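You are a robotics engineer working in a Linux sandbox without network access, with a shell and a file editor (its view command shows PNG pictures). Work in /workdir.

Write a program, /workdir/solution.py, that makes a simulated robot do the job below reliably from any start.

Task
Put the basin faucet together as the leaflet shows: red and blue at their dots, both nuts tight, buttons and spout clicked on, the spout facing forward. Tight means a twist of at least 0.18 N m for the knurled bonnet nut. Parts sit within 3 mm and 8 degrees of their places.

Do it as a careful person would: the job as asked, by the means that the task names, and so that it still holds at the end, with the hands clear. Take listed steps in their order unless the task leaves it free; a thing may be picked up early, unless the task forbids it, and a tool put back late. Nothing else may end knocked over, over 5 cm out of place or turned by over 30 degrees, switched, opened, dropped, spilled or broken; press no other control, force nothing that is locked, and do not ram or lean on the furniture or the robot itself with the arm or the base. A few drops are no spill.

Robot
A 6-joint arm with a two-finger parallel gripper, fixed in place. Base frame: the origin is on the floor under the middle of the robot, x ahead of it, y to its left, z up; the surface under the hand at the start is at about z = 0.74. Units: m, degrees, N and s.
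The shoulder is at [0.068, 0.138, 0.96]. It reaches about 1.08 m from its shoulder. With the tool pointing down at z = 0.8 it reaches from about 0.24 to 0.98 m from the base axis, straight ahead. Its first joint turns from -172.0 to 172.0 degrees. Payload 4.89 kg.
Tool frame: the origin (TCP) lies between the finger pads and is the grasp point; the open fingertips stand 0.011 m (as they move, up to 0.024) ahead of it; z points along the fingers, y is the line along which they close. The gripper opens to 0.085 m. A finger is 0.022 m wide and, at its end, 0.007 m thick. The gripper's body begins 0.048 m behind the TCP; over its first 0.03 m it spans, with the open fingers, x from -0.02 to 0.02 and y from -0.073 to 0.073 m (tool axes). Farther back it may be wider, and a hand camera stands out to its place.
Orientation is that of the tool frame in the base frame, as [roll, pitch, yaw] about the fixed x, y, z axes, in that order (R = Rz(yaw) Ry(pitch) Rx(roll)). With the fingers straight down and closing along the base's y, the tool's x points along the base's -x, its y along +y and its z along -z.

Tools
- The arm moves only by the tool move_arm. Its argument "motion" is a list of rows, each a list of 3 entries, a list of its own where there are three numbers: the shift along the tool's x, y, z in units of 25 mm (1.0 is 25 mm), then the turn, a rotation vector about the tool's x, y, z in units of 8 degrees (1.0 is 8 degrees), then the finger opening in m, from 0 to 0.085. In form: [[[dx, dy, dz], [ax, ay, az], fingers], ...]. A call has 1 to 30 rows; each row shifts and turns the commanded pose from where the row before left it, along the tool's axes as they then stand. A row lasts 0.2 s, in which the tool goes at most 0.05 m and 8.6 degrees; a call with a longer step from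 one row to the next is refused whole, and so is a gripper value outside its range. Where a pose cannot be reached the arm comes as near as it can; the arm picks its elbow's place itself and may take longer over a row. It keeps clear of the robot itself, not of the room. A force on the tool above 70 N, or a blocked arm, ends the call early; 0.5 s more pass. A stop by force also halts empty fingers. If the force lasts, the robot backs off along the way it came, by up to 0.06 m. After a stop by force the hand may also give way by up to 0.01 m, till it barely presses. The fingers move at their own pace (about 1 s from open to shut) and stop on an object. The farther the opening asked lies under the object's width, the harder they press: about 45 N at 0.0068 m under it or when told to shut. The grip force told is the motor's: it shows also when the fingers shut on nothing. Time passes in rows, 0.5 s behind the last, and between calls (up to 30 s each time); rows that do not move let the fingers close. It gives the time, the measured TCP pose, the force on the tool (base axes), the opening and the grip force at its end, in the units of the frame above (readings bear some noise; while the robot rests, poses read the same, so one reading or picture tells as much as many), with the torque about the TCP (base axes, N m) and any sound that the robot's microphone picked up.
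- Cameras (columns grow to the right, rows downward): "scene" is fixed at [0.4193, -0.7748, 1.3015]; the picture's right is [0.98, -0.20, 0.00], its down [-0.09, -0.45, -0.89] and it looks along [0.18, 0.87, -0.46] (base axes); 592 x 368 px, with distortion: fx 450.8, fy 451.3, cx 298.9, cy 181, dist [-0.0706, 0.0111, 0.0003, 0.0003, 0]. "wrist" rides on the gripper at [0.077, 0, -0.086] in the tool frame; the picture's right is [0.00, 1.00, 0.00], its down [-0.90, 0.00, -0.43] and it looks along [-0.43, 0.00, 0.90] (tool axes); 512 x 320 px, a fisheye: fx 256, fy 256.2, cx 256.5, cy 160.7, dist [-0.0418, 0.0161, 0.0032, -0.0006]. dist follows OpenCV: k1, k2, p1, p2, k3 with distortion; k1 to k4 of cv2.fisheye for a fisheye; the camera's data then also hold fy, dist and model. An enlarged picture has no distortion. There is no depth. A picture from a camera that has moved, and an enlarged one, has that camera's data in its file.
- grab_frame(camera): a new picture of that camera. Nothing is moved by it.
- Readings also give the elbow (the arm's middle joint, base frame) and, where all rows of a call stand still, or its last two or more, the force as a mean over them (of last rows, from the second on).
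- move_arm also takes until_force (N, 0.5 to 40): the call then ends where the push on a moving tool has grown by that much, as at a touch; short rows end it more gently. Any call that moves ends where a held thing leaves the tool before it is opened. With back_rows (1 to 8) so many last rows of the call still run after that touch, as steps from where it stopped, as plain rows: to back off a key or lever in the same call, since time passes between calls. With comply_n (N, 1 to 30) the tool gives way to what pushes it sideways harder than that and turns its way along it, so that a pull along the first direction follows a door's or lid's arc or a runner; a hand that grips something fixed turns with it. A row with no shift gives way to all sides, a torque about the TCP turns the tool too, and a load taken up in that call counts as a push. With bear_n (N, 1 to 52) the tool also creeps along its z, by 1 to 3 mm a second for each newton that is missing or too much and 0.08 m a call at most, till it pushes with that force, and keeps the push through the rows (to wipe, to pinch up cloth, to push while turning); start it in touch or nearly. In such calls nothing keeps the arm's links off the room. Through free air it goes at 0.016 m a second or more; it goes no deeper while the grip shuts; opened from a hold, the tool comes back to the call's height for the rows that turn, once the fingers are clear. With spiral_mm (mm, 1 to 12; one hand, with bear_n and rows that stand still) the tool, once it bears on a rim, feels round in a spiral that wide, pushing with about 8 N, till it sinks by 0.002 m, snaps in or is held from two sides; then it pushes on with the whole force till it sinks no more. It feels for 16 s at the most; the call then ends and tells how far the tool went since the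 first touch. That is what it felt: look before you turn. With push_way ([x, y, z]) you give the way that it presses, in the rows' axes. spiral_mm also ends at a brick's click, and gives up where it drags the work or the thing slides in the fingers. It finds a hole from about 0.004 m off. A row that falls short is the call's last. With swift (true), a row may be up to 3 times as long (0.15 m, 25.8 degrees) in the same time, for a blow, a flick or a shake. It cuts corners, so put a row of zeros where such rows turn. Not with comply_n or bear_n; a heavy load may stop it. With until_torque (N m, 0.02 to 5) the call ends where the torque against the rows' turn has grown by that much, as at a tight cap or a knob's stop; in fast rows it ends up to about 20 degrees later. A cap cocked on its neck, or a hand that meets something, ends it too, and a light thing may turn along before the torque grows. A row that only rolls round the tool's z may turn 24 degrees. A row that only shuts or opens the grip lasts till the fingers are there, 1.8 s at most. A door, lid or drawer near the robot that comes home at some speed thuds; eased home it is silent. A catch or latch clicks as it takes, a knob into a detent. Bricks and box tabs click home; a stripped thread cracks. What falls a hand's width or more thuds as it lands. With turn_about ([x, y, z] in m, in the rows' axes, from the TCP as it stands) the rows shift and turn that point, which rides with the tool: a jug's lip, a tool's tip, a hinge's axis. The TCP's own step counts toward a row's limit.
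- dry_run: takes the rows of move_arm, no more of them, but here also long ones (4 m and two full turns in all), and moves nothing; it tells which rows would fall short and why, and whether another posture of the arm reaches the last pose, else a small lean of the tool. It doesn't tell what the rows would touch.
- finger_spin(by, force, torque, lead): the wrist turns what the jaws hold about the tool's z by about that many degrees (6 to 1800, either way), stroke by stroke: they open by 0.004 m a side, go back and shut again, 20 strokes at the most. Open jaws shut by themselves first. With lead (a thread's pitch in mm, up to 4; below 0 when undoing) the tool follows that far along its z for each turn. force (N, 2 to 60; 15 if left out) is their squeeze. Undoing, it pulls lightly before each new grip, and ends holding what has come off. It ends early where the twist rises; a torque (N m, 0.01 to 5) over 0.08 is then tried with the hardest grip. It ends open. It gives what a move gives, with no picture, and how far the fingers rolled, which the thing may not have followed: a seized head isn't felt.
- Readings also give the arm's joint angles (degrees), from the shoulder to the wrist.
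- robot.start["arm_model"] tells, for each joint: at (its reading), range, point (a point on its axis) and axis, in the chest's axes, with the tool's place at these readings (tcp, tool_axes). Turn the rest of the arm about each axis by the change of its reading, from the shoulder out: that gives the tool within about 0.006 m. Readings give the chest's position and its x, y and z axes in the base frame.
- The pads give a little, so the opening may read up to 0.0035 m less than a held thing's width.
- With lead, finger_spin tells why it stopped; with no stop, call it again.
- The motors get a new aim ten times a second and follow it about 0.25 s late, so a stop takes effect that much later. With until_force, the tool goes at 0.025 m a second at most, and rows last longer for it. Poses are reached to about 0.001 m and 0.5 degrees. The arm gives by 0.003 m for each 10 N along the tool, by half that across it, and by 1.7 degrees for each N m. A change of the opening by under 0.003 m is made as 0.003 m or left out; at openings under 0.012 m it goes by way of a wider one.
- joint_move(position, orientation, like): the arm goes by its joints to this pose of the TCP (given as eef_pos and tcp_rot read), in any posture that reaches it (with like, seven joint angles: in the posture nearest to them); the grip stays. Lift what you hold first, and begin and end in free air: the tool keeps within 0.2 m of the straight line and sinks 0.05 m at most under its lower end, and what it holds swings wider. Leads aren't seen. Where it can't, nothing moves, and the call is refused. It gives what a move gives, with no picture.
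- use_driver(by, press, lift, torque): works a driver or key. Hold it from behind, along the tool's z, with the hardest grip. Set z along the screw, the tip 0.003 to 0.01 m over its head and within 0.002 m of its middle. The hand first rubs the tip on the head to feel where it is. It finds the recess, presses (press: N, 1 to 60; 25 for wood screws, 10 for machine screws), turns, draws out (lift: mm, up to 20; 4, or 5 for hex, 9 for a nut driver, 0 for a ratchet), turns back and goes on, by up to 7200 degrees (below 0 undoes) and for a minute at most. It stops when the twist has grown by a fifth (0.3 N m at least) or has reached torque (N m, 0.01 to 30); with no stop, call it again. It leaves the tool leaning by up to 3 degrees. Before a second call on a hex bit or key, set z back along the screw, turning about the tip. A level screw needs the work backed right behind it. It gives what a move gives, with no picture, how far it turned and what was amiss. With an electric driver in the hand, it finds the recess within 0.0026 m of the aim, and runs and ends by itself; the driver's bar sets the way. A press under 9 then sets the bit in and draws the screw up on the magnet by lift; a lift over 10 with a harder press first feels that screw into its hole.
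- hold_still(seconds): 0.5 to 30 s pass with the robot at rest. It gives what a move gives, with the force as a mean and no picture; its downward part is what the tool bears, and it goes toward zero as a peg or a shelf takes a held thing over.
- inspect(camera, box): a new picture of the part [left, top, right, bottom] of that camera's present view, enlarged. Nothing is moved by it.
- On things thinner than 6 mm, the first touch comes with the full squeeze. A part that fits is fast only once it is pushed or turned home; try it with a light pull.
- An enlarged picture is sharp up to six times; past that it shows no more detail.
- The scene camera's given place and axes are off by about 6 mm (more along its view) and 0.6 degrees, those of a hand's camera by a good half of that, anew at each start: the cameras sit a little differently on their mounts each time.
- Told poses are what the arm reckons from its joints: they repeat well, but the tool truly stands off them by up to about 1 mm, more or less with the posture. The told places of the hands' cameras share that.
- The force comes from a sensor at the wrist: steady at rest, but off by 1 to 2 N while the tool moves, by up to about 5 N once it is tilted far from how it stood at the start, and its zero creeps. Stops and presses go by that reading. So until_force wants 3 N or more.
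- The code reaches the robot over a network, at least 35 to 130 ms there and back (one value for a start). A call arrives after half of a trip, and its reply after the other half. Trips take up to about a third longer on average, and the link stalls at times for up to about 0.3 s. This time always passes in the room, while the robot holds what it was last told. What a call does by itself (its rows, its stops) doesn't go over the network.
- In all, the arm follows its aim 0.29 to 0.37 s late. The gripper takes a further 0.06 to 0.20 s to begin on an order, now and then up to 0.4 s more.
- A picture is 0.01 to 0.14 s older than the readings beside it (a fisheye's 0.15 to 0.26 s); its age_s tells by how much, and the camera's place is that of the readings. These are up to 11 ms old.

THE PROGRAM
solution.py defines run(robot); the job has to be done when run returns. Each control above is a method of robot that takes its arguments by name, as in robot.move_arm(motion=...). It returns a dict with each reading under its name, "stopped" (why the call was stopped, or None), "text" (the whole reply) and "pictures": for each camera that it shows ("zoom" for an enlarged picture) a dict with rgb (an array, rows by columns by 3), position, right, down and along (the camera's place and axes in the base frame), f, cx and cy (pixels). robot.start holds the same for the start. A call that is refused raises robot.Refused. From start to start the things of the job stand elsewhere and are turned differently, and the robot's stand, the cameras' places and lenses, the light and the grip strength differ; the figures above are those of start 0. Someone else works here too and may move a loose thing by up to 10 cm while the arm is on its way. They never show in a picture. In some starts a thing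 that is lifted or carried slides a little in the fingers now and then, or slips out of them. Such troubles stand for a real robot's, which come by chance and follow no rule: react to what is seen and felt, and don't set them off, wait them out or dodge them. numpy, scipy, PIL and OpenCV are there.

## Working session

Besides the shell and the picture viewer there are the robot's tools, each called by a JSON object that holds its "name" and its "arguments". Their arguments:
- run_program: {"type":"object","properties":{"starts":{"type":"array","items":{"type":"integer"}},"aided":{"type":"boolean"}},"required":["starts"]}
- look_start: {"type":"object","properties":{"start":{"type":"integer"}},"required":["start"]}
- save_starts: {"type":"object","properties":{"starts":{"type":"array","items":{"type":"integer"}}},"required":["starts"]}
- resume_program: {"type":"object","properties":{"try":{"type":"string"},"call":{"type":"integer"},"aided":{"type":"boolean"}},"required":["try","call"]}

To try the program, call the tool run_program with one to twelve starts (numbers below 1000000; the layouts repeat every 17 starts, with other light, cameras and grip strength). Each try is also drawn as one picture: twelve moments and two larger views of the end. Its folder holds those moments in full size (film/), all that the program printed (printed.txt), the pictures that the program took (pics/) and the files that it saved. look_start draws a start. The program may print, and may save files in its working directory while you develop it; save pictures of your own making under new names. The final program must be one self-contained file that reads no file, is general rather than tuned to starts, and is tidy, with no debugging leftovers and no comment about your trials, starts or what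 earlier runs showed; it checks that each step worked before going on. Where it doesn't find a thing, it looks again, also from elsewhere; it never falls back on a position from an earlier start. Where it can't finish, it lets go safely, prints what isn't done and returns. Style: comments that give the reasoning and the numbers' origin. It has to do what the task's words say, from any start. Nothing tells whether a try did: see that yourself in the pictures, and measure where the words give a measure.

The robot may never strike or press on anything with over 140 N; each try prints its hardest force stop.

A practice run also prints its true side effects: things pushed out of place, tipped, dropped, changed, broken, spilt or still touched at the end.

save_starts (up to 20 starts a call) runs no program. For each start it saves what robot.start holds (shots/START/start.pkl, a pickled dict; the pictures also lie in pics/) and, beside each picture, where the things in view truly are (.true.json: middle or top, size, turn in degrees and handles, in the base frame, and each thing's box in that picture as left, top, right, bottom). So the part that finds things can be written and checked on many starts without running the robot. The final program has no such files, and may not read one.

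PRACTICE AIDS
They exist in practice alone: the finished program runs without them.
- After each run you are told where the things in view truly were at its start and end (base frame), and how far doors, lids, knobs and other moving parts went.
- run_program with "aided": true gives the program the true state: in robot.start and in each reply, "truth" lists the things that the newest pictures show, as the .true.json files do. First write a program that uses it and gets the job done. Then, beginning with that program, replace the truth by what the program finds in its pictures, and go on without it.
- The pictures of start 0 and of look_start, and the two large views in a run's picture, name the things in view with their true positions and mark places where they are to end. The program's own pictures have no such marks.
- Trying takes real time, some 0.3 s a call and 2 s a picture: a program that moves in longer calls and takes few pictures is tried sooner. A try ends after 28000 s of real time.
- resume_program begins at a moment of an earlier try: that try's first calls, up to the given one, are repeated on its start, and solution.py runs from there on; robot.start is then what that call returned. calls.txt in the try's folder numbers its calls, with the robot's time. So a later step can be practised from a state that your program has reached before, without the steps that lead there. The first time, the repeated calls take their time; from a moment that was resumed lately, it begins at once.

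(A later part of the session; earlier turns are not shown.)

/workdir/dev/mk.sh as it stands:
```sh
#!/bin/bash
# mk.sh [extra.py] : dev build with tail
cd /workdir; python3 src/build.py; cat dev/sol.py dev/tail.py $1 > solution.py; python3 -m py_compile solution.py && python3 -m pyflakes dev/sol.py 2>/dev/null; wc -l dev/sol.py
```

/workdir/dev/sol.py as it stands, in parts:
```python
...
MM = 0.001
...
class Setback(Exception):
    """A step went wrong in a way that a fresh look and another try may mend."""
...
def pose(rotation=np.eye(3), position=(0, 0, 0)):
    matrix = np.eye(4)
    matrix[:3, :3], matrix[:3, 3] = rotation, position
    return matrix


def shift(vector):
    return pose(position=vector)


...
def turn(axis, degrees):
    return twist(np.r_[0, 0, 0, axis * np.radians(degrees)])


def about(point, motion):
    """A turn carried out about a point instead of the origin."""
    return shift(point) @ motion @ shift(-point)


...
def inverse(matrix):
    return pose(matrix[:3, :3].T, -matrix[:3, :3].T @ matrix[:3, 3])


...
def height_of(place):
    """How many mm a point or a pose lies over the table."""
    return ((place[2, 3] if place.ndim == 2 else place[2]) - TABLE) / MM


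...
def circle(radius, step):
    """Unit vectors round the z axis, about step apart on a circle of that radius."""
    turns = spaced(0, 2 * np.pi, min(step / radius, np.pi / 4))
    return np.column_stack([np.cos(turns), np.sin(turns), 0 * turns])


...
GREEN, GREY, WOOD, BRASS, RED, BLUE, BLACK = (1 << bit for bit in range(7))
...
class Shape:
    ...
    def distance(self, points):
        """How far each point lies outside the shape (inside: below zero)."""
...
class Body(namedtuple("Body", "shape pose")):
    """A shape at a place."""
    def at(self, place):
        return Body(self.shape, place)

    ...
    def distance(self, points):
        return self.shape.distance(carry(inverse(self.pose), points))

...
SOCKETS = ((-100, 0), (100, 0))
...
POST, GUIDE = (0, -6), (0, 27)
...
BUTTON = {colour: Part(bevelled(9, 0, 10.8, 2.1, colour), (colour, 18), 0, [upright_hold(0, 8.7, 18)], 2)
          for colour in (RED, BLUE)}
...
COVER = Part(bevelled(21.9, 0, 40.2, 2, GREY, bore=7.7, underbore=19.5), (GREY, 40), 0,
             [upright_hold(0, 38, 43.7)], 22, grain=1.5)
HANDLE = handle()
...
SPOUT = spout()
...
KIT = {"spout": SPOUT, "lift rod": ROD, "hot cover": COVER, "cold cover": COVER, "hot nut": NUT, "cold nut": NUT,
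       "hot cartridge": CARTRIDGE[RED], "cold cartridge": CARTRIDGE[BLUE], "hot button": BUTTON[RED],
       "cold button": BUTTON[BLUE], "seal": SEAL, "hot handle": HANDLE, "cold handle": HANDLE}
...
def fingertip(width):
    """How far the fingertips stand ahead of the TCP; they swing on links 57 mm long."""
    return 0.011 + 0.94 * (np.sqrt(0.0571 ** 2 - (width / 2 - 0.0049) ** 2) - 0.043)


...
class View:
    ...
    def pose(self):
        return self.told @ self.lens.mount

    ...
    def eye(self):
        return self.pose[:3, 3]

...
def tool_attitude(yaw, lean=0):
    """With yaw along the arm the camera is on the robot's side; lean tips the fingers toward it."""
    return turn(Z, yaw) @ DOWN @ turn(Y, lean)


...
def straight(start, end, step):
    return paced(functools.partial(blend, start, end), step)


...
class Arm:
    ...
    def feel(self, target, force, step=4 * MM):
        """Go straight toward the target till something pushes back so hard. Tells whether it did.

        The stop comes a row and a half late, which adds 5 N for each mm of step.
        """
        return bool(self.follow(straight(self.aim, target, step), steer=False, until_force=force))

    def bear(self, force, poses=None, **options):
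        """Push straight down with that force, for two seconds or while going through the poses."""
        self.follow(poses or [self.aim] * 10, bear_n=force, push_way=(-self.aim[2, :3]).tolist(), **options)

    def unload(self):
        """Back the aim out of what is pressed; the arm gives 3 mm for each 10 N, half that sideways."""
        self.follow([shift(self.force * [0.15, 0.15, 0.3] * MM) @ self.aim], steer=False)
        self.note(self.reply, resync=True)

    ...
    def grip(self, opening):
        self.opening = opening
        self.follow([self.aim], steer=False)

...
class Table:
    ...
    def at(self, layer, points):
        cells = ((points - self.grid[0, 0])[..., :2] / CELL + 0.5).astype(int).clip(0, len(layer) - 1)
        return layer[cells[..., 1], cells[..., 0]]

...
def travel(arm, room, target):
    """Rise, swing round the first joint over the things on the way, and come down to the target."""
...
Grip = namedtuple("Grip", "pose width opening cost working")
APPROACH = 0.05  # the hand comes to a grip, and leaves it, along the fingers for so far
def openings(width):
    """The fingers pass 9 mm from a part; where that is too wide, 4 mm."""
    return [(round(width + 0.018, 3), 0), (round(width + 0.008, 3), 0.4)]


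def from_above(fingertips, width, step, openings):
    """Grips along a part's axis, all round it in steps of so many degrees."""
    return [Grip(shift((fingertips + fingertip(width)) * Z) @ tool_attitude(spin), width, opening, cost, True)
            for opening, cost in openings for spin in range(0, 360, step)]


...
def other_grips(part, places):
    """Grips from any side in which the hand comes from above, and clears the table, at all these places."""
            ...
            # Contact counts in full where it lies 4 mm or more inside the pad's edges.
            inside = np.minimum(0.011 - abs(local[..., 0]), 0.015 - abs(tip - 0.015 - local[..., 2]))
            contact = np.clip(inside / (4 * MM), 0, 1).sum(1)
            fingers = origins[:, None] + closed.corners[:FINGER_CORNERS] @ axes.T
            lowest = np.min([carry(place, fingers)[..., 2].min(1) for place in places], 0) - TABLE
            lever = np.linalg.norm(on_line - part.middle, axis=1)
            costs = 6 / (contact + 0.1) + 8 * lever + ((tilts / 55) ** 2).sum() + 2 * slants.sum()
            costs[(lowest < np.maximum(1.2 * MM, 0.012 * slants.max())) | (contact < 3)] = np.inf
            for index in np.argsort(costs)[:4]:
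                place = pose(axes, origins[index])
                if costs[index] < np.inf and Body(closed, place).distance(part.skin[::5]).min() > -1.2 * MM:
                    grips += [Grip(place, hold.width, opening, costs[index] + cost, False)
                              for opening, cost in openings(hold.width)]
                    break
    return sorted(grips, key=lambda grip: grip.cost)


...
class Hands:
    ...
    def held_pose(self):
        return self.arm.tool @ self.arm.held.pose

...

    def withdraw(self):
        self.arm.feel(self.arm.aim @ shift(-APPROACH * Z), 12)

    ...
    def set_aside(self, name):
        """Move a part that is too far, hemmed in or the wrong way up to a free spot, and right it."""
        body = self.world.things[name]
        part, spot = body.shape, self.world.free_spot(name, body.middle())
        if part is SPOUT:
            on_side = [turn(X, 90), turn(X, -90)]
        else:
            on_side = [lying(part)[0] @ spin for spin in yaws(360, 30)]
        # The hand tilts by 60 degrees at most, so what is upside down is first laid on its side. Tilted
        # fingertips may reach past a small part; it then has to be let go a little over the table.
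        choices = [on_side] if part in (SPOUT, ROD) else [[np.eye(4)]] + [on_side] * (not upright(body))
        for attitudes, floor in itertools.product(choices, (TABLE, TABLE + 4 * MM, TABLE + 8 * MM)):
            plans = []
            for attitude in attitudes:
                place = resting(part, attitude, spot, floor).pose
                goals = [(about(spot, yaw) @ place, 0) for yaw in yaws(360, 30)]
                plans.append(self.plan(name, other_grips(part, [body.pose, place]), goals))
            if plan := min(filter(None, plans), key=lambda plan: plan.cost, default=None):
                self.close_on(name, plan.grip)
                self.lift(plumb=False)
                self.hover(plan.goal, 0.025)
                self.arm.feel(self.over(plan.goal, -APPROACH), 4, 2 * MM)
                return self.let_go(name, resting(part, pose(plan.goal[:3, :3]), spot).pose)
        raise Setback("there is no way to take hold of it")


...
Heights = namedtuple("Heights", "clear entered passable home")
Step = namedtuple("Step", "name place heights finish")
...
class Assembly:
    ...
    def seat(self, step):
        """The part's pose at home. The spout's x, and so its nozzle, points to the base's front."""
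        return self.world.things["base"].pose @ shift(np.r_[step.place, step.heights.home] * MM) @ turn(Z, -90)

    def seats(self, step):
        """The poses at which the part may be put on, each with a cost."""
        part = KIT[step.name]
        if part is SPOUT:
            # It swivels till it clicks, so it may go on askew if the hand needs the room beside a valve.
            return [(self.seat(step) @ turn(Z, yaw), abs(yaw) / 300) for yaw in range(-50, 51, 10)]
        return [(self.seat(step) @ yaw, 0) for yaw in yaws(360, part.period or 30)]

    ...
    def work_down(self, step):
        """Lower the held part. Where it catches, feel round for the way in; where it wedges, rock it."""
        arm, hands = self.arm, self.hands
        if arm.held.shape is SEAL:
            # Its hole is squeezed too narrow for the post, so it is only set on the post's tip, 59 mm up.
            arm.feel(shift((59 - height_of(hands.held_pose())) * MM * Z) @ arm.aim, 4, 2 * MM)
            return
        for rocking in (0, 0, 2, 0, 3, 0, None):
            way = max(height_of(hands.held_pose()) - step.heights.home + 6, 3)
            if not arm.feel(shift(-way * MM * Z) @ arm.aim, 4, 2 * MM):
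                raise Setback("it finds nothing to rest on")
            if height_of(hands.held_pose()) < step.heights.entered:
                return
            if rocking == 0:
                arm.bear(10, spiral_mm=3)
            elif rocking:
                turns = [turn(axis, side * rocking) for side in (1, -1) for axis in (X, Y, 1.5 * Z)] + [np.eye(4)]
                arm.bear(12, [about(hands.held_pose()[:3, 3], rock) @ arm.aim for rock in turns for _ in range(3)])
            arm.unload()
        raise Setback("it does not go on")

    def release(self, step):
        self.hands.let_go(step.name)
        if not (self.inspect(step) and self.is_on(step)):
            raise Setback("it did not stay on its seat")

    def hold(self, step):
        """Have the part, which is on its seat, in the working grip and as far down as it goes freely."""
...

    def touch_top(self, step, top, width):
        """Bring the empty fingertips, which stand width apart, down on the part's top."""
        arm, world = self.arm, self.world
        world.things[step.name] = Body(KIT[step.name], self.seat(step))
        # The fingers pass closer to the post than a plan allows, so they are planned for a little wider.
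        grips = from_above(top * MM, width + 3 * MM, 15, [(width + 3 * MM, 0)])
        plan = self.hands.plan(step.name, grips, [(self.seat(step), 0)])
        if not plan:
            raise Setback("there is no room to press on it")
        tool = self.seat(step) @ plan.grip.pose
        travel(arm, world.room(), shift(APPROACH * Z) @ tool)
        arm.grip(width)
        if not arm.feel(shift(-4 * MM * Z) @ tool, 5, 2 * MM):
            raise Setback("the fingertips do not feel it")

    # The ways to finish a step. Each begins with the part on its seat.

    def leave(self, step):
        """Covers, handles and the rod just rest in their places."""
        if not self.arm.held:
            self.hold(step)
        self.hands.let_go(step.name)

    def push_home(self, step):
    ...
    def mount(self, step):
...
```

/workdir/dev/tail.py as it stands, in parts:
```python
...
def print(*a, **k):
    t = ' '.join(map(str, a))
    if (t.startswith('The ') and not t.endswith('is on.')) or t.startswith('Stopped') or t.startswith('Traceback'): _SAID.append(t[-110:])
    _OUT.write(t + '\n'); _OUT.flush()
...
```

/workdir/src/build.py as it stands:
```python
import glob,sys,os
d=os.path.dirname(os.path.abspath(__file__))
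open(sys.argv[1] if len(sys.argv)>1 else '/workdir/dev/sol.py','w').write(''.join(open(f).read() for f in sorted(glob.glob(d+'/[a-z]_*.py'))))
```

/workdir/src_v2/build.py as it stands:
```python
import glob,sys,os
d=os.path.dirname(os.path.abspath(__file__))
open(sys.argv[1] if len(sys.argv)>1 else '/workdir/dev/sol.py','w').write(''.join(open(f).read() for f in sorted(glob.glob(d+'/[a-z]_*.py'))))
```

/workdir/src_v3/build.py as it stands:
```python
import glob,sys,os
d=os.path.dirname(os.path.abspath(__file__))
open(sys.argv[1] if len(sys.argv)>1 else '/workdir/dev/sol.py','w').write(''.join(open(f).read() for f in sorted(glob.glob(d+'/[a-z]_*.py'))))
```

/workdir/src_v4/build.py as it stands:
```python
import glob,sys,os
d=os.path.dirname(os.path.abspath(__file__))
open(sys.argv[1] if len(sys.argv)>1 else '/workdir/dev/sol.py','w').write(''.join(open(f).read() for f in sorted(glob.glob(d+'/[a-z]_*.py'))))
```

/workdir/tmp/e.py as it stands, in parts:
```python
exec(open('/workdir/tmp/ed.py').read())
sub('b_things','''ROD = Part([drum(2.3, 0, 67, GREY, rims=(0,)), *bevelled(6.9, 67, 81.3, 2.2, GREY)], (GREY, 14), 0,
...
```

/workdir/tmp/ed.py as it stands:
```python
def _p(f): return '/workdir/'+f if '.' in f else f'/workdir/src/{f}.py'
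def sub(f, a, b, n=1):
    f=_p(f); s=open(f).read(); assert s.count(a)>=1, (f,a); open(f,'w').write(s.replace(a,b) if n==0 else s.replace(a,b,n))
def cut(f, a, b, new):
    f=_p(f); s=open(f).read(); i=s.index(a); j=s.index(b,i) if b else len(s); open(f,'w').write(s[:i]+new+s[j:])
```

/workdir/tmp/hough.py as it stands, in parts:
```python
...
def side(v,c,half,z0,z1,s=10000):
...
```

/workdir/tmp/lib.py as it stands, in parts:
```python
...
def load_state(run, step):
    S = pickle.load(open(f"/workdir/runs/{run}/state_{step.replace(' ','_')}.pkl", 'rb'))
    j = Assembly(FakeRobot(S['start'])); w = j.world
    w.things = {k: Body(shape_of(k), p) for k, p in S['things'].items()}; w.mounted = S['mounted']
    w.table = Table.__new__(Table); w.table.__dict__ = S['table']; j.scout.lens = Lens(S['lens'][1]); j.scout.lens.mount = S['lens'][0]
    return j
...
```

View /workdir/tmp/m.png

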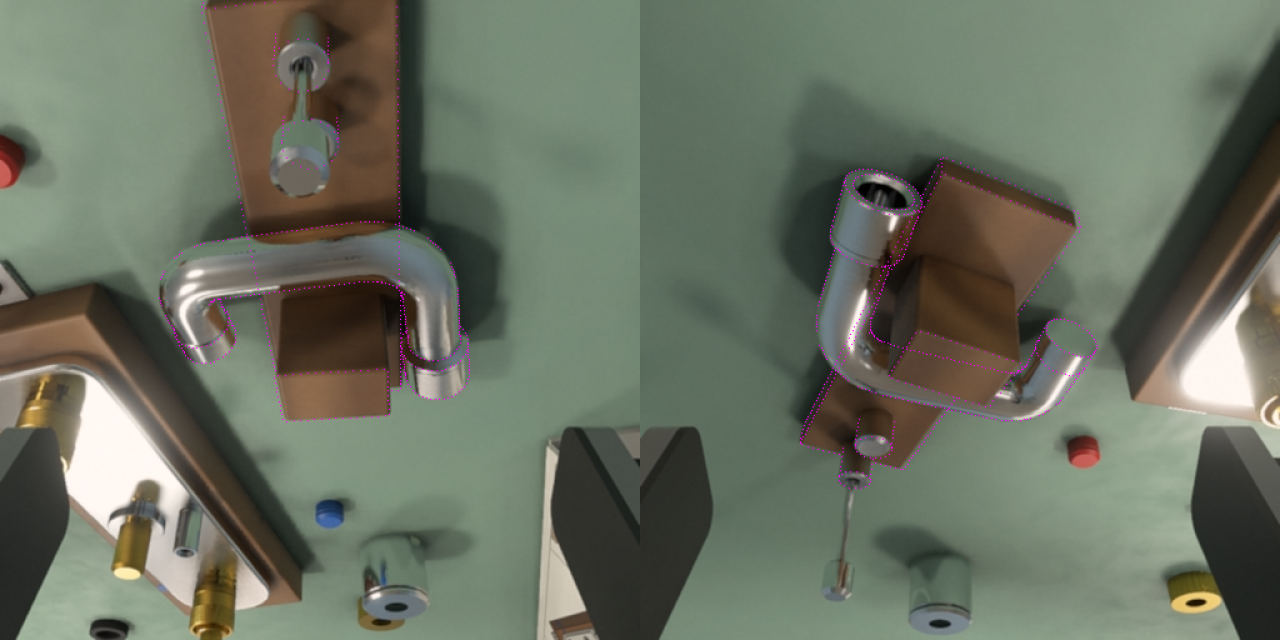

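```bash
cd /workdir; cat > tmp/e1.py <<'EOF'
exec(open('/workdir/tmp/ed.py').read())
cut('h_hands','            for index in np.argsort(costs)[:4]:','    return sorted(grips','''            # Part of a long hold may be hemmed in, so each 12 mm of it offers its best grip.
            for stretch in np.array_split(np.arange(len(costs)), max(1, len(line) // 12)):
                for index in sorted(stretch, key=costs.item)[:4]:
                    place = pose(axes, origins[index])
                    if costs[index] < np.inf and Body(closed, place).distance(part.skin[::5]).min() > -1.2 * MM:
                        grips += [Grip(place, hold.width, opening, costs[index] + cost, False)
                                  for opening, cost in openings(hold.width)]
                        break
''')
sub('h_hands','''        raise Setback("there is no way to take hold of it")
''','''        self.drag_clear(name)

    def drag_clear(self, name):
        """Draw a hemmed-in part out into the open, with the shut fingertips bearing lightly on its top."""
        arm, room, body = self.arm, self.world.room(name), self.world.things[name]
        skin = body.skin()
        top = skin[skin[:, 2] > skin[:, 2].max() - MM].mean(0)
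        way = max(circle(1, 0.3), key=lambda way: sum(room.distance(body.at(shift(far * MM * way) @ body.pose))
                                                      for far in (5, 10, 20, 40)))
        # The fingertips are 22 mm wide, so they still bear on the top when they keep 8 mm off to the open side.
        grips = [Grip(inverse(body.pose) @ shift(top + aside * MM * way + fingertip(0) * Z) @ tool_attitude(yaw),
                      0, 0, aside / 20, False) for aside in (0, 4, 8) for yaw in range(0, 360, 15)]
        plan = self.plan(name, grips, [(shift(0.04 * way) @ body.pose, 0)])
        if not plan:
            raise Setback("there is no way to take hold of it")
        self.touch(body.pose @ plan.grip.pose, 0)
        arm.bear(5, straight(arm.aim, shift(0.04 * way) @ arm.aim, 2 * MM))
        self.world.things[name] = body.at(plan.goal)
        self.withdraw()
''')
sub('h_hands','''    def withdraw(self):''','''    def touch(self, tool, width):
        """Bring the empty fingertips, which stand width apart, down on what they should meet at this pose."""
        travel(self.arm, self.world.room(), shift(APPROACH * Z) @ tool)
        self.arm.grip(width)
        if not self.arm.feel(shift(-4 * MM * Z) @ tool, 5, 2 * MM):
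            raise Setback("the fingertips do not feel it")

    def withdraw(self):''')
cut('i_job','    def touch_top(self','    # The ways to finish','''    def touch_top(self, step, top, width):
        """Set the empty fingertips, width apart, on the part's top, which lies so many mm over its foot."""
        self.world.things[step.name] = Body(KIT[step.name], self.seat(step))
        # The fingers pass closer to the post than a plan allows, so they are planned for a little wider.
        grips = from_above(top * MM, width + 3 * MM, 15, [(width + 3 * MM, 0)])
        plan = self.hands.plan(step.name, grips, [(self.seat(step), 0)])
        if not plan:
            raise Setback("there is no room to press on it")
        self.hands.touch(self.seat(step) @ plan.grip.pose, width)

''')
cut('i_job','        for rocking in (0, 0, 2','    def release','''        spiral = functools.partial(arm.bear, 10, spiral_mm=3)
        remedies = [lambda: arm.bear(10), spiral, spiral, lambda: self.rock(2), spiral, lambda: self.rock(3), spiral]
        while True:
            way = max(height_of(hands.held_pose()) - step.heights.home + 6, 3)
            if not arm.feel(shift(-way * MM * Z) @ arm.aim, 4, 2 * MM):
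                raise Setback("it finds nothing to rest on")
            if height_of(hands.held_pose()) < step.heights.entered:
                return
            if not remedies:
                raise Setback("it does not go on")
            remedies.pop(0)()
            arm.unload()

    def rock(self, degrees):
        """Bear on the held part while it is tilted and twisted to and fro about its foot."""
        foot = self.hands.held_pose()[:3, 3]
        turns = [turn(axis, side * degrees) for side in (1, -1) for axis in (X, Y, 1.5 * Z)] + [np.eye(4)]
        self.arm.bear(12, [about(foot, rock) @ self.arm.aim for rock in turns for _ in range(3)])

''')
sub('i_job','"""Lower the held part. Where it catches, feel round for the way in; where it wedges, rock it."""','"""Lower the held part. Where it stops, push lightly, then feel round for the way in, then rock it."""')
EOF
python3 tmp/e1.py; cat > tmp/t.py <<'EOF'
exec(open('/workdir/tmp/lib.py').read())
import time,glob
for f in sorted(glob.glob('/workdir/runs/04[23]*/state_spout.pkl'))+sorted(glob.glob('/workdir/runs/039*/state_spout.pkl')):
    run=f.split('/')[-2]
    j=load_state(run,'spout')
    w=j.world
    for n in list(w.things):
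        if n not in ('base','rest','spout','lift rod'): del w.things[n]
    B=w.things['base'].pose
    for s in SOCKETS:
        w.things[f'c{s}']=Body(COVER,B@shift(np.r_[s,30]*MM)); w.things[f'h{s}']=Body(HANDLE,B@shift(np.r_[s,72.8]*MM)); w.things[f'b{s}']=Body(BUTTON[RED],B@shift(np.r_[s,90]*MM))
    step=Step("spout", POST, Heights(72, 50, 45, 42.5), None)
    b=w.things['spout']; t=time.time()
    G=other_grips(SPOUT,[b.pose,j.seat(step)])
    p=j.hands.plan('spout',G,j.seats(step))
    def co(name, grip): raise Setback(f'aside {grip.cost:.2f} {grip.opening} {grip.pose[:3,3]*1e3}')
    j.hands.close_on=co; e_=None; t1=time.time()-t
    try: j.hands.set_aside('spout')
    except Setback as e: e_=e
    print(run,int(run[9:])%17,len(G),p and (p.cost.round(2),p.grip.opening,p.grip.pose[:3,3]*1e3),e_,round(t1),round(time.time()-t))
EOF
python3 tmp/t.py; grep -n -m1 -B3 "no way" runs/043_start227/trace.txt | cut -c1-100
```

```text
042_start207 3 1690 (np.float64(1.02), 0.041, array([-5.27,  3.05, 56.2 ])) aside 3.22 0.041 [-4.83 18.02 48.26] 4 6
042_start208 4 72 None aside 1.18 0.031 [ 0.   16.93 50.18] 0 1
042_start213 9 52 None aside 0.82 0.041 [35.4  18.92 87.2 ] 0 2
042_start214 10 32 (np.float64(3.26), 0.041, array([ -0.  , -16.38,  57.96])) aside 0.72 0.041 [ -0.   -18.92  54.5 ] 2 3
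042_start215 11 32 (np.float64(2.56), 0.041, array([ 0.  , 15.01, 60.02])) aside 0.75 0.041 [41.2  18.92 87.2 ] 1 2
042_start216 12 0 None aside 3.92 0.041 [  5.24 -19.56  33.53] 0 2
042_start217 13 734 (np.float64(1.81), 0.041, array([-4.58,  7.93, 52.36])) aside 2.55 0.041 [-5.12 19.1  50.2 ] 2 3
042_start218 14 54 None aside 2.09 0.041 [74.13 18.87 92.26] 1 10
043_start219 15 74 None aside 0.74 0.041 [ 0.   18.92 48.5 ] 0 1
043_start220 16 32 None aside 1.44 0.041 [75.93 16.93 87.2 ] 1 6
043_start221 0 2066 (np.float64(0.85), 0.041, array([-6.  ,  0.  , 60.42])) aside 2.36 0.041 [ 0.   11.52 56.51] 4 5
043_start222 1 130 (np.float64(4.53), 0.041, array([ 4.24, 15.82, 57.96])) aside 0.98 0.041 [ 0.   16.93 46.82] 1 2
043_start223 2 106 None aside 2.56 0.031 [79.3  19.1  92.32] 1 9
043_start226 5 88 None aside 0.79 0.041 [ 0.   18.75 50.97] 2 6
043_start227 6 138 (np.float64(2.65), 0.041, array([-2.57,  9.59, 55.56])) aside 1.66 0.041 [63.33 18.11 92.05] 2 4
043_start228 7 32 (np.float64(3.63), 0.031, array([ 0.  , 16.28, 60.43])) aside 1.07 0.041 [ 0.   17.03 62.05] 2 6
039_start205 1 130 (np.float64(4.44), 0.041, array([ 4.24, 15.82, 57.96])) aside 0.99 0.041 [ 0.   13.06 45.79] 1 2
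039_start212 8 72 None aside 0.75 0.041 [ 0.   16.56 52.37] 1 3
80- 264.2 #127 p40  plan:hot cartridge ->  
81- 264.2 #127 p40  plan:hot cartridge ->  
82- 264.2 #127 p40  plan:hot cartridge ->  
83:The hot cartridge: there is no way to take hold of it.
```

```bash
cd /workdir; cat > tmp/e1.py <<'EOF'
exec(open('/workdir/tmp/ed.py').read())
cut('h_hands','    def touch(self','    def withdraw','''    def touch(self, place, grip):
        """Bring the empty fingertips down on top of the part at this place, as the grip tells."""
        self.grip, tool = grip, place @ grip.pose
        travel(self.arm, self.world.room(), shift(APPROACH * Z) @ tool)
        self.arm.grip(grip.opening)
        if not self.arm.feel(shift(-4 * MM * Z) @ tool, 5, 2 * MM):
            raise Setback("the fingertips do not feel it")

''')
sub('h_hands','self.touch(body.pose @ plan.grip.pose, 0)','self.touch(body.pose, plan.grip)')
sub('i_job','self.hands.touch(self.seat(step) @ plan.grip.pose, width)','self.hands.touch(self.seat(step), plan.grip._replace(opening=width))')
EOF
python3 tmp/e1.py; cat > dev/x_r.py <<'EOF'
_STATE='/workdir/runs/043_start227/state_hot_cartridge.pkl'
def _HOOK(j):
    j.mount(Step('hot cartridge', SOCKETS[0], Heights(66, 48, 37.2, 35), j.push_home))
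EOF
dev/mk.sh dev/x_r.py
```

```text
2021 dev/sol.py
```

{"name": "resume_program", "arguments": {"try": "043_start227", "call": 127, "aided": true}}

```text
start 227: the program ran to its end; ended at 547 s after 125 calls; force stops 0; side effects: none; picture: runs/044_start227/film.png
truly, at the start (base frame, m): red valve cartridge middle [0.282, 0.588, 0.77], turned -33.0 degrees; chrome valve cover middle [0.118, 0.458, 0.76], turned -55.0 degrees; cross handle middle [-0.105, 0.472, 0.748], turned -57.0 degrees; blue valve cartridge middle [0.093, 0.537, 0.77], turned -156.0 degrees; chrome valve cover middle [0.456, 0.506, 0.76], turned -142.0 degrees; cross handle middle [0.556, 0.827, 0.748], turned -169.0 degrees; black spout seal middle [0.291, 0.786, 0.744], turned 127.0 degrees; drain lift rod middle [0.066, 0.853, 0.793], turned -2.0 degrees; knurled bonnet nut middle [-0.016, 0.67, 0.748], turned -13.0 degrees; red index button middle [0.003, 0.778, 0.746], turned 2.0 degrees; knurled bonnet nut middle [0.589, 0.621, 0.748], turned -134.0 degrees; blue index button middle [0.498, 0.772, 0.746], turned -123.0 degrees; faucet spout middle [0.119, 0.838, 0.764], turned -3.0 degrees
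truly, at the end (base frame, m): red valve cartridge middle [0.175, 0.662, 0.806], turned 92.0 degrees; chrome valve cover middle [0.118, 0.458, 0.76], turned -55.0 degrees; cross handle middle [-0.105, 0.472, 0.748], turned -57.0 degrees; blue valve cartridge middle [0.093, 0.537, 0.77], turned -156.0 degrees; chrome valve cover middle [0.456, 0.506, 0.76], turned -142.0 degrees; cross handle middle [0.556, 0.827, 0.748], turned -169.0 degrees; black spout seal middle [0.291, 0.786, 0.744], turned 127.0 degrees; drain lift rod middle [0.066, 0.853, 0.793], turned -2.0 degrees; knurled bonnet nut middle [-0.016, 0.67, 0.748], turned -13.0 degrees; red index button middle [0.003, 0.778, 0.746], turned 2.0 degrees; knurled bonnet nut middle [0.589, 0.621, 0.748], turned -134.0 degrees; blue index button middle [0.498, 0.772, 0.746], turned -123.0 degrees; faucet spout middle [0.119, 0.838, 0.764], turned -3.0 degrees; spout rest middle [0.151, 0.854, 0.768], turned 1.0 degrees

END mounted 1 t 546.9 calls 203 pics 32 cpu 67
```

```bash
cd /workdir; grep -v "fit refit" runs/044_start227/trace.txt | grep -v "plan:hot cartridge ->  $" | cut -c1-170 | head -60
```

```text
==== hot cartridge #78 cpu 0
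 292.3 #96 p6 confirm:hot cartridge -> False <cartridge [282.53 588.25  30.  ] up1.00 yaw36 err[-41.5 -12.7  20. ]>
 324.8 #111 p11 search:hot cartridge,0.6,0.2 -> 0.656 <cartridge [324.16 601.11   8.5 ] up-0.04 yaw111 err[ 0.2  0.1 -1.5]>
 373.8 #129 p17 confirm:hot cartridge -> True <cartridge [324.08 600.97   9.52] up-0.00 yaw109 err[ 0.1 -0.  -0.5]>
 373.8 #129 p17  plan:hot cartridge -> Plan(0.07 w0 other [-16.68  29.15   9.57] z[ 0.48 -0.88  0.  ]) 
 400.2 #132 p17  feel:5,0.002 -> True tip 18.6 F[-1.1  0.3  0.1] w0.0 g27.1  in row 27: the force on the tool changed b
 405.1 #133 p17  bear:5 ->  tip 14.6 F[0.  0.8 0. ] w0.0 g26.5  
 408.4 #134 p17  feel:12 -> False tip 64.2 F[-0.1  0.2 -0.5] w0.0 g26.9  
 408.4 #134 p17 set_aside:hot cartridge ->  
 436.9 #152 p23 confirm:hot cartridge -> True <cartridge [316.96 580.47   9.9 ] up0.00 yaw108 err[-0.   0.5 -0.1]>
 436.9 #152 p23  plan:hot cartridge -> Plan(3.17 w0.038 other [-5.05 18.83 22.83] z[ 0.22 -0.84 -0.5 ]) 
            fit close_on (0.786,<cartridge [317.81 580.64   9.9 ] up0.00 yaw108 err[ 0.8  0.6 -0.1]>)
 457.4 #157 p24   feel:7 -> False tip 5.9 F[-0.7  0.9  0.2] w0.0385 g0.0  
 458.9 #158 p24  close_on:hot cartridge ->  [-10.97  -0.    27.81] axis[ 49.62   0.   -28.65] <cartridge [317.11 580.13   9.91] up0.00 yaw108 err[ 0.1  0.1 -0.1]>
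 462.9 #159 p24  feel:14 -> False held@[ 10.07 -94.63  59.96] F[-0.1  0.3 -0.3] w0.0195 g24.9  
            fit check_held (0.432,<cartridge [304.15 493.75  53.69] up1.00 yaw90 err[ 0.1 -0.2 -0.3]>)
            fit check_held (0.429,<cartridge [304.02 493.7   54.05] up1.00 yaw90 err[ 0.  -0.3  0. ]>)
 469.0 #162 p25  check_held: ->  [-10.72   0.2   28.57] axis[ 49.62  -0.19 -28.65] <cartridge [304.15 493.75  53.69] up1.00 yaw90 err[ 0.1 -0.2 -0.3]>
 473.8 #164 p25  feel:4,0.002 -> True held@[  23.13 -172.77    0.1 ] F[-1.4  1.8 -1.4] w0.0195 g25.4  in row 15: the force on the tool changed b
 478.4 #166 p25   feel:12 -> False tip 25.7 F[-1.6  1.3 -2.1] w0.038 g0.0  
 478.4 #166 p25 set_aside:hot cartridge ->  
 488.1 #172 p27 confirm:hot cartridge -> True <cartridge [304.32 493.82  30.  ] up1.00 yaw93 err[-0.7 -0.2 -0. ]>
 488.1 #172 p27 plan:hot cartridge -> Plan(0.04 w0.027 work [ 0.    0.   63.25] z[ 0.  0. -1.]) 
            fit close_on (0.811,<cartridge [304.  493.5  30. ] up1.00 yaw93 err[-1.  -0.5 -0. ]>)
 496.0 #176 p28  feel:7 -> False tip 39.3 F[-0.3  0.4  0.3] w0.0268 g0.1  
 497.5 #177 p28 close_on:hot cartridge ->  [-0.08  0.   63.1 ] axis[  0.    0.  -57.3] <cartridge [304.38 493.8   30.  ] up1.00 yaw93 err[-0.6 -0.2  0. ]>
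 500.8 #178 p28 feel:14 -> False held@[  23.24 -172.92   50.1 ] F[-0.7  0.9 -1.2] w0.0091 g25.0  
            fit check_held (0.796,<cartridge [174.47 661.4   95.2 ] up1.00 yaw92 err[-0.5 -0.6 -0.8]>)
            fit check_held (0.793,<cartridge [174.67 661.41  95.6 ] up1.00 yaw92 err[-0.3 -0.6 -0.4]>)
 505.7 #181 p29 check_held: ->  [-0.48  0.13 63.4 ] axis[ -0.    0.  -57.3] <cartridge [174.47 661.4   95.2 ] up1.00 yaw92 err[-0.5 -0.6 -0.8]>
 509.6 #183 p29 feel:4,0.002 -> True held@[-100.23    0.19   51.1 ] F[-0.2  0.5 -0.1] w0.0091 g25.4  in row 10: the force on the tool changed b
 512.3 #184 p29 bear:10 ->  held@[-99.93   0.28  46.8 ] F[-1.5 -1.2  9.5] w0.0088 g25.7  
 513.2 #185 p29 unload: ->  held@[-99.93   0.28  46.8 ] F[-0.4  0.1  3.2] w0.0088 g25.1  
 514.3 #186 p29 feel:4,0.002 -> True held@[-99.93   0.28  46.8 ] F[-0.2  1.1  0.6] w0.0088 g24.8  in row 3: the force on the tool changed by
 517.0 #187 p29 bear:12 ->  held@[-99.93   0.28  46.8 ] F[-1.2 -1.9 11.3] w0.0088 g25.3  
 519.9 #188 p29 bear:19 ->  held@[-100.03    0.29   35.3 ] F[-1.2 -1.5 13.1] w0.0088 g25.7  
 522.5 #189 p29 bear:26 ->  held@[-99.92   0.4   34.8 ] F[-2.4 -5.4 27.1] w0.0088 g25.2  
 525.2 #190 p29 bear:33 ->  held@[-99.82   0.39  32.7 ] F[-3.2 -6.3 31.3] w0.0088 g25.6  
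 527.9 #191 p29 bear:40 ->  held@[-99.92   0.51  32.6 ] F[-3.9 -8.4 39.8] w0.0088 g25.0  
 528.8 #192 p29 unload: ->  held@[-99.81   0.43  32.6 ] F[ 0.2  2.  13.3] w0.0088 g25.3  
 533.8 #194 p29  feel:12 -> False tip 116.1 F[-0.1  0.2  0.5] w0.0273 g0.1  
            fit inspect (0.664,<cartridge [175.15 662.03  65.46] up1.00 yaw-90 err[ 0.2  0.  -0.5]>)
 546.9 #203 p32 inspect:hot cartridge -> True [-0.22  0.29  0.47  0.34 -0.09 -1.59]
The hot cartridge is on.
```

```bash
cd /workdir; sed -i 's/Heights(66, 48, 37.2, 35)/Heights(66, 49.5, 37.2, 35)/' src/i_job.py; dev/mk.sh
```

```text
2021 dev/sol.py
```

{"name": "run_program", "arguments": {"starts": [240,238,243,244,245,236,237,257], "aided": true}}

```text
start 240: the program ran to its end; ended at 1531 s after 606 calls; force stops 0; side effects: none; picture: runs/045_start240/film.png
truly, at the start (base frame, m): red valve cartridge middle [0.746, 0.441, 0.77], turned 50.0 degrees; chrome valve cover middle [0.095, 0.629, 0.76], turned -65.0 degrees; cross handle middle [0.193, 0.44, 0.748], turned -142.0 degrees; blue valve cartridge middle [0.347, 0.767, 0.77], turned 100.0 degrees; chrome valve cover middle [0.604, 0.535, 0.76], turned -89.0 degrees; cross handle middle [0.705, 0.237, 0.748], turned -93.0 degrees; black spout seal middle [0.609, 0.274, 0.744], turned 139.0 degrees; drain lift rod middle [0.262, 0.671, 0.793], turned -25.0 degrees; knurled bonnet nut middle [0.071, 0.443, 0.748], turned 78.0 degrees; red index button middle [0.248, 0.546, 0.746], turned 127.0 degrees; knurled bonnet nut middle [0.678, 0.489, 0.748], turned -30.0 degrees; blue index button middle [0.534, 0.526, 0.746], turned -132.0 degrees; faucet spout middle [0.366, 0.614, 0.76], turned -26.0 degrees; spout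 rest middle [0.338, 0.635, 0.768], turned -25.0 degrees
truly, at the end (base frame, m): chrome valve cover middle [0.352, 0.478, 0.79], turned -108.0 degrees; cross handle middle [0.352, 0.479, 0.821], turned 167.0 degrees; chrome valve cover middle [0.547, 0.431, 0.79], turned -103.0 degrees; cross handle middle [0.547, 0.431, 0.821], turned -103.0 degrees; black spout seal middle [0.449, 0.448, 0.779], turned 154.0 degrees; drain lift rod middle [0.456, 0.48, 0.813], turned -164.0 degrees; red index button middle [0.352, 0.478, 0.835], turned 114.0 degrees; blue index button middle [0.547, 0.43, 0.835], turned -146.0 degrees; faucet spout middle [0.437, 0.401, 0.835], turned -13.0 degrees; spout rest middle [0.338, 0.634, 0.768], turned -26.0 degrees

END mounted 13 t 1530.6 calls 606 pics 148 cpu 327

start 238: the program ran to its end; ended at 1624 s after 645 calls; force stops 0; side effects: fc spout is still touched; picture: runs/045_start238/film.png
truly, at the start (base frame, m): red valve cartridge middle [0.763, 0.181, 0.77], turned -2.0 degrees; chrome valve cover middle [0.661, 0.695, 0.76], turned 68.0 degrees; cross handle middle [0.702, 0.522, 0.748], turned -14.0 degrees; blue valve cartridge middle [0.432, 0.444, 0.77], turned 21.0 degrees; chrome valve cover middle [0.837, -0.281, 0.76], turned 115.0 degrees; cross handle middle [0.774, -0.134, 0.748], turned 95.0 degrees; black spout seal middle [0.854, -0.131, 0.744], turned -157.0 degrees; drain lift rod middle [0.76, 0.459, 0.793], turned -65.0 degrees; knurled bonnet nut middle [0.49, 0.527, 0.748], turned 145.0 degrees; red index button middle [0.563, 0.43, 0.746], turned -32.0 degrees; knurled bonnet nut middle [0.724, -0.003, 0.748], turned 49.0 degrees; blue index button middle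 [0.812, 0.126, 0.746], turned 78.0 degrees; faucet spout middle [0.833, 0.315, 0.799], turned -169.0 degrees
truly, at the end (base frame, m): chrome valve cover middle [0.634, 0.308, 0.79], turned 50.0 degrees; cross handle middle [0.674, 0.112, 0.821], turned -79.0 degrees; chrome valve cover middle [0.675, 0.112, 0.79], turned -64.0 degrees; cross handle middle [0.635, 0.308, 0.821], turned 101.0 degrees; black spout seal middle [0.649, 0.209, 0.779], turned -119.0 degrees; drain lift rod middle [0.76, 0.459, 0.793], turned -65.0 degrees; red index button middle [0.635, 0.308, 0.835], turned -51.0 degrees; blue index button middle [0.675, 0.112, 0.835], turned 89.0 degrees; faucet spout middle [0.6, 0.211, 1.227], turned -87.0 degrees
The cold cover: it slipped out of the fingers.; The spout: a place is out of reach.; The spout: no clear way for the arm.; The spout: no clear way for the arm.; The spout: no clear way for the arm.; The spout: no clear way for the arm.; The spout: no clear way for the arm.; The spout: no clear way for the arm.; The spout: no clear way for the arm.; Stopped: no clear way for the arm. Not done: spout, lift rod
END mounted 11 t 1623.5 calls 645 pics 151 cpu 229

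start 243: the program ran to its end; ended at 1748 s after 697 calls; force stops 0; side effects: none; picture: runs/045_start243/film.png
truly, at the start (base frame, m): red valve cartridge middle [0.918, 0.282, 0.77], turned -149.0 degrees; chrome valve cover middle [0.444, 0.539, 0.76], turned 67.0 degrees; cross handle middle [0.65, 0.619, 0.748], turned -123.0 degrees; blue valve cartridge middle [0.464, 0.643, 0.77], turned 105.0 degrees; chrome valve cover middle [0.907, 0.082, 0.76], turned 160.0 degrees; cross handle middle [0.785, 0.076, 0.748], turned -70.0 degrees; black spout seal middle [0.831, 0.299, 0.744], turned 72.0 degrees; drain lift rod middle [0.654, 0.474, 0.793], turned -41.0 degrees; knurled bonnet nut middle [0.424, 0.37, 0.748], turned -158.0 degrees; red index button middle [0.505, 0.45, 0.746], turned 41.0 degrees; knurled bonnet nut middle [0.957, -0.017, 0.748], turned -143.0 degrees; blue index button middle [1.101, 0.163, 0.746], turned 21.0 degrees; faucet spout middle [0.681, 0.434, 0.761], turned 172.0 degrees
truly, at the end (base frame, m): chrome valve cover middle [0.824, 0.173, 0.79], turned 29.0 degrees; cross handle middle [0.668, 0.298, 0.821], turned -128.0 degrees; chrome valve cover middle [0.667, 0.298, 0.79], turned -179.0 degrees; cross handle middle [0.824, 0.173, 0.821], turned -39.0 degrees; black spout seal middle [0.742, 0.231, 0.779], turned 65.0 degrees; drain lift rod middle [0.762, 0.257, 0.813], turned -128.0 degrees; red index button middle [0.667, 0.298, 0.835], turned 2.0 degrees; blue index button middle [0.824, 0.173, 0.835], turned 12.0 degrees; faucet spout middle [0.711, 0.193, 0.835], turned -39.0 degrees; spout rest middle [0.717, 0.417, 0.768], turned -41.0 degrees; leaflet middle [1.026,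 0.437, 0.873], turned -30.0 degrees
The hot nut: it is no longer where it was seen.
END mounted 13 t 1748.2 calls 697 pics 169 cpu 324

start 244: the program ran to its end; ended at 1478 s after 602 calls; force stops 0; side effects: none; picture: runs/045_start244/film.png
truly, at the start (base frame, m): red valve cartridge middle [0.282, 0.588, 0.77], turned -33.0 degrees; chrome valve cover middle [0.118, 0.458, 0.76], turned -55.0 degrees; cross handle middle [-0.105, 0.472, 0.748], turned -57.0 degrees; blue valve cartridge middle [0.093, 0.537, 0.77], turned -156.0 degrees; chrome valve cover middle [0.456, 0.506, 0.76], turned -142.0 degrees; cross handle middle [0.556, 0.827, 0.748], turned -169.0 degrees; black spout seal middle [0.291, 0.786, 0.744], turned 127.0 degrees; drain lift rod middle [0.066, 0.853, 0.793], turned -2.0 degrees; knurled bonnet nut middle [-0.016, 0.67, 0.748], turned -13.0 degrees; red index button middle [0.003, 0.778, 0.746], turned 2.0 degrees; knurled bonnet nut middle [0.589, 0.621, 0.748], turned -134.0 degrees; blue index button middle [0.498, 0.772, 0.746], turned -123.0 degrees; faucet spout middle [0.119, 0.838, 0.764], turned -3.0 degrees; spout rest middle [0.151, 0.854, 0.768], turned 1.0 degrees
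truly, at the end (base frame, m): chrome valve cover middle [0.376, 0.669, 0.79], turned -53.0 degrees; cross handle middle [0.376, 0.669, 0.821], turned -88.0 degrees; chrome valve cover middle [0.176, 0.662, 0.79], turned -110.0 degrees; cross handle middle [0.176, 0.662, 0.821], turned -178.0 degrees; black spout seal middle [0.276, 0.66, 0.779], turned 76.0 degrees; drain lift rod middle [0.273, 0.693, 0.813], turned -90.0 degrees; red index button middle [0.176, 0.662, 0.835], turned -26.0 degrees; blue index button middle [0.376, 0.669, 0.835], turned -121.0 degrees; faucet spout middle [0.277, 0.611, 0.835], turned 2.0 degrees; spout rest middle [0.152, 0.854, 0.768], turned 1.0 degrees

END mounted 13 t 1478.1 calls 602 pics 144 cpu 288

start 245: the program ran to its end; ended at 1906 s after 782 calls; force stops 0; side effects: none; picture: runs/045_start245/film.png
truly, at the start (base frame, m): red valve cartridge middle [0.831, 0.28, 0.77], turned 151.0 degrees; chrome valve cover middle [0.167, 0.562, 0.76], turned 113.0 degrees; cross handle middle [0.395, 0.731, 0.748], turned -45.0 degrees; blue valve cartridge middle [0.413, 0.584, 0.77], turned -140.0 degrees; chrome valve cover middle [0.809, 0.16, 0.76], turned 43.0 degrees; cross handle middle [0.732, 0.469, 0.748], turned -40.0 degrees; black spout seal middle [0.881, 0.327, 0.744], turned 98.0 degrees; drain lift rod middle [0.506, 0.62, 0.793], turned -17.0 degrees; knurled bonnet nut middle [0.385, 0.523, 0.748], turned 30.0 degrees; red index button middle [0.463, 0.532, 0.746], turned 126.0 degrees; knurled bonnet nut middle [0.942, 0.391, 0.748], turned 57.0 degrees; blue index button middle [0.829, 0.394, 0.746], turned -141.0 degrees; faucet spout middle [0.66, 0.55, 0.753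], turned -44.0 degrees; spout rest middle [0.586, 0.596, 0.768], turned -17.0 degrees
truly, at the end (base frame, m): chrome valve cover middle [0.545, 0.453, 0.79], turned 82.0 degrees; cross handle middle [0.545, 0.453, 0.821], turned -32.0 degrees; chrome valve cover middle [0.716, 0.348, 0.79], turned 72.0 degrees; cross handle middle [0.716, 0.348, 0.821], turned -31.0 degrees; black spout seal middle [0.628, 0.395, 0.779], turned 130.0 degrees; drain lift rod middle [0.644, 0.423, 0.813], turned -121.0 degrees; red index button middle [0.545, 0.453, 0.835], turned 95.0 degrees; blue index button middle [0.716, 0.348, 0.835], turned -143.0 degrees; faucet spout middle [0.602, 0.354, 0.835], turned -32.0 degrees; spout rest middle [0.587, 0.597, 0.768], turned -16.0 degrees
The spout: the fingers did not close on it.; The spout: it finds nothing to rest on.; The spout: it finds nothing to rest on.
END mounted 13 t 1906.2 calls 782 pics 191 cpu 426

start 236: the program ran to its end; ended at 1753 s after 714 calls; force stops 0; side effects: none; picture: runs/045_start236/film.png
truly, at the start (base frame, m): red valve cartridge middle [0.938, 0.239, 0.77], turned -41.0 degrees; chrome valve cover middle [0.397, 0.398, 0.76], turned 50.0 degrees; cross handle middle [0.408, 0.585, 0.748], turned 15.0 degrees; blue valve cartridge middle [0.307, 0.604, 0.77], turned 16.0 degrees; chrome valve cover middle [0.883, 0.316, 0.76], turned 110.0 degrees; cross handle middle [0.692, 0.089, 0.748], turned -167.0 degrees; black spout seal middle [0.5, 0.563, 0.744], turned -119.0 degrees; drain lift rod middle [0.603, 0.511, 0.793], turned -36.0 degrees; knurled bonnet nut middle [0.378, 0.276, 0.748], turned -81.0 degrees; red index button middle [0.488, 0.435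, 0.746], turned -101.0 degrees; knurled bonnet nut middle [0.872, 0.075, 0.748], turned 150.0 degrees; blue index button middle [0.87, 0.252, 0.746], turned 47.0 degrees; faucet spout middle [0.696, 0.569, 0.758], turned 16.0 degrees; spout rest middle [0.671, 0.461, 0.768], turned -36.0 degrees
truly, at the end (base frame, m): chrome valve cover middle [0.586, 0.329, 0.79], turned 39.0 degrees; cross handle middle [0.586, 0.329, 0.821], turned -37.0 degrees; chrome valve cover middle [0.741, 0.203, 0.79], turned 101.0 degrees; cross handle middle [0.741, 0.203, 0.821], turned -127.0 degrees; black spout seal middle [0.66, 0.261, 0.779], turned -162.0 degrees; drain lift rod middle [0.68, 0.287, 0.813], turned -69.0 degrees; red index button middle [0.586, 0.329, 0.835], turned -110.0 degrees; blue index button middle [0.742, 0.203, 0.835], turned 38.0 degrees; faucet spout middle [0.629, 0.224, 0.835], turned -39.0 degrees; spout rest middle [0.671, 0.461, 0.768], turned -36.0 degrees
The hot nut: it is no longer where it was seen.; The hot cover: it does not sit right.; The hot cover: it does not sit right.
END mounted 13 t 1752.8 calls 714 pics 176 cpu 323

start 237: the program ran to its end; ended at 1687 s after 711 calls; force stops 0; side effects: none; picture: runs/045_start237/film.png
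truly, at the start (base frame, m): red valve cartridge middle [0.858, 0.47, 0.77], turned 137.0 degrees; chrome valve cover middle [0.343, 0.4, 0.76], turned -154.0 degrees; cross handle middle [0.186, 0.595, 0.748], turned 6.0 degrees; blue valve cartridge middle [0.559, 0.681, 0.77], turned -113.0 degrees; chrome valve cover middle [0.861, 0.185, 0.76], turned 57.0 degrees; cross handle middle [0.836, 0.405, 0.748], turned -131.0 degrees; black spout seal middle [0.74, 0.487, 0.744], turned 60.0 degrees; drain lift rod middle [0.507, 0.613, 0.793], turned -34.0 degrees; knurled bonnet nut middle [0.303, 0.561, 0.748], turned 10.0 degrees; red index button middle [0.511, 0.528, 0.746], turned -137.0 degrees; knurled bonnet nut middle [0.809, 0.26, 0.748], turned 172.0 degrees; blue index button middle [0.915, 0.406, 0.746], turned -170.0 degrees; faucet spout middle [0.61, 0.515, 0.768], turned -117.0 degrees; spout rest middle [0.577, 0.566, 0.768], turned -34.0 degrees
truly, at the end (base frame, m): chrome valve cover middle [0.507, 0.433, 0.79], turned -157.0 degrees; cross handle middle [0.674, 0.323, 0.821], turned -33.0 degrees; chrome valve cover middle [0.674, 0.322, 0.79], turned 54.0 degrees; cross handle middle [0.507, 0.433, 0.821], turned -124.0 degrees; black spout seal middle [0.588, 0.372, 0.779], turned 89.0 degrees; drain lift rod middle [0.605, 0.4, 0.813], turned -153.0 degrees; red index button middle [0.507, 0.433, 0.835], turned -140.0 degrees; blue index button middle [0.674, 0.323, 0.835], turned -177.0 degrees; faucet spout middle [0.56, 0.332, 0.835], turned -34.0 degrees; spout rest middle [0.577, 0.566, 0.768], turned -34.0 degrees
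The cold nut: it is no longer where it was seen.
END mounted 13 t 1687.2 calls 711 pics 172 cpu 348

start 257: the program ran to its end; ended at 1635 s after 626 calls; force stops 0; side effects: none; picture: runs/045_start257/film.png
truly, at the start (base frame, m): red valve cartridge middle [0.746, 0.441, 0.77], turned 50.0 degrees; chrome valve cover middle [0.095, 0.629, 0.76], turned -65.0 degrees; cross handle middle [0.193, 0.44, 0.748], turned -142.0 degrees; blue valve cartridge middle [0.347, 0.767, 0.77], turned 100.0 degrees; chrome valve cover middle [0.604, 0.535, 0.76], turned -89.0 degrees; cross handle middle [0.705, 0.237, 0.748], turned -93.0 degrees; black spout seal middle [0.609, 0.274, 0.744], turned 139.0 degrees; drain lift rod middle [0.262, 0.671, 0.793], turned -25.0 degrees; knurled bonnet nut middle [0.071, 0.443, 0.748], turned 78.0 degrees; red index button middle [0.248, 0.546, 0.746], turned 127.0 degrees; knurled bonnet nut middle [0.678, 0.489, 0.748], turned -30.0 degrees; blue index button middle [0.534, 0.526, 0.746], turned -132.0 degrees; faucet spout middle [0.366, 0.614, 0.76], turned -26.0 degrees
truly, at the end (base frame, m): chrome valve cover middle [0.351, 0.477, 0.79], turned -78.0 degrees; cross handle middle [0.352, 0.477, 0.821], turned 167.0 degrees; chrome valve cover middle [0.546, 0.431, 0.79], turned -103.0 degrees; cross handle middle [0.547, 0.431, 0.821], turned -103.0 degrees; black spout seal middle [0.448, 0.449, 0.779], turned 160.0 degrees; drain lift rod middle [0.456, 0.481, 0.813], turned -164.0 degrees; red index button middle [0.352, 0.477, 0.835], turned 112.0 degrees; blue index button middle [0.547, 0.43, 0.835], turned -145.0 degrees; faucet spout middle [0.436, 0.401, 0.835], turned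 -14.0 degrees; spout rest middle [0.338, 0.634, 0.768], turned -26.0 degrees

END mounted 13 t 1634.7 calls 626 pics 148 cpu 334
```

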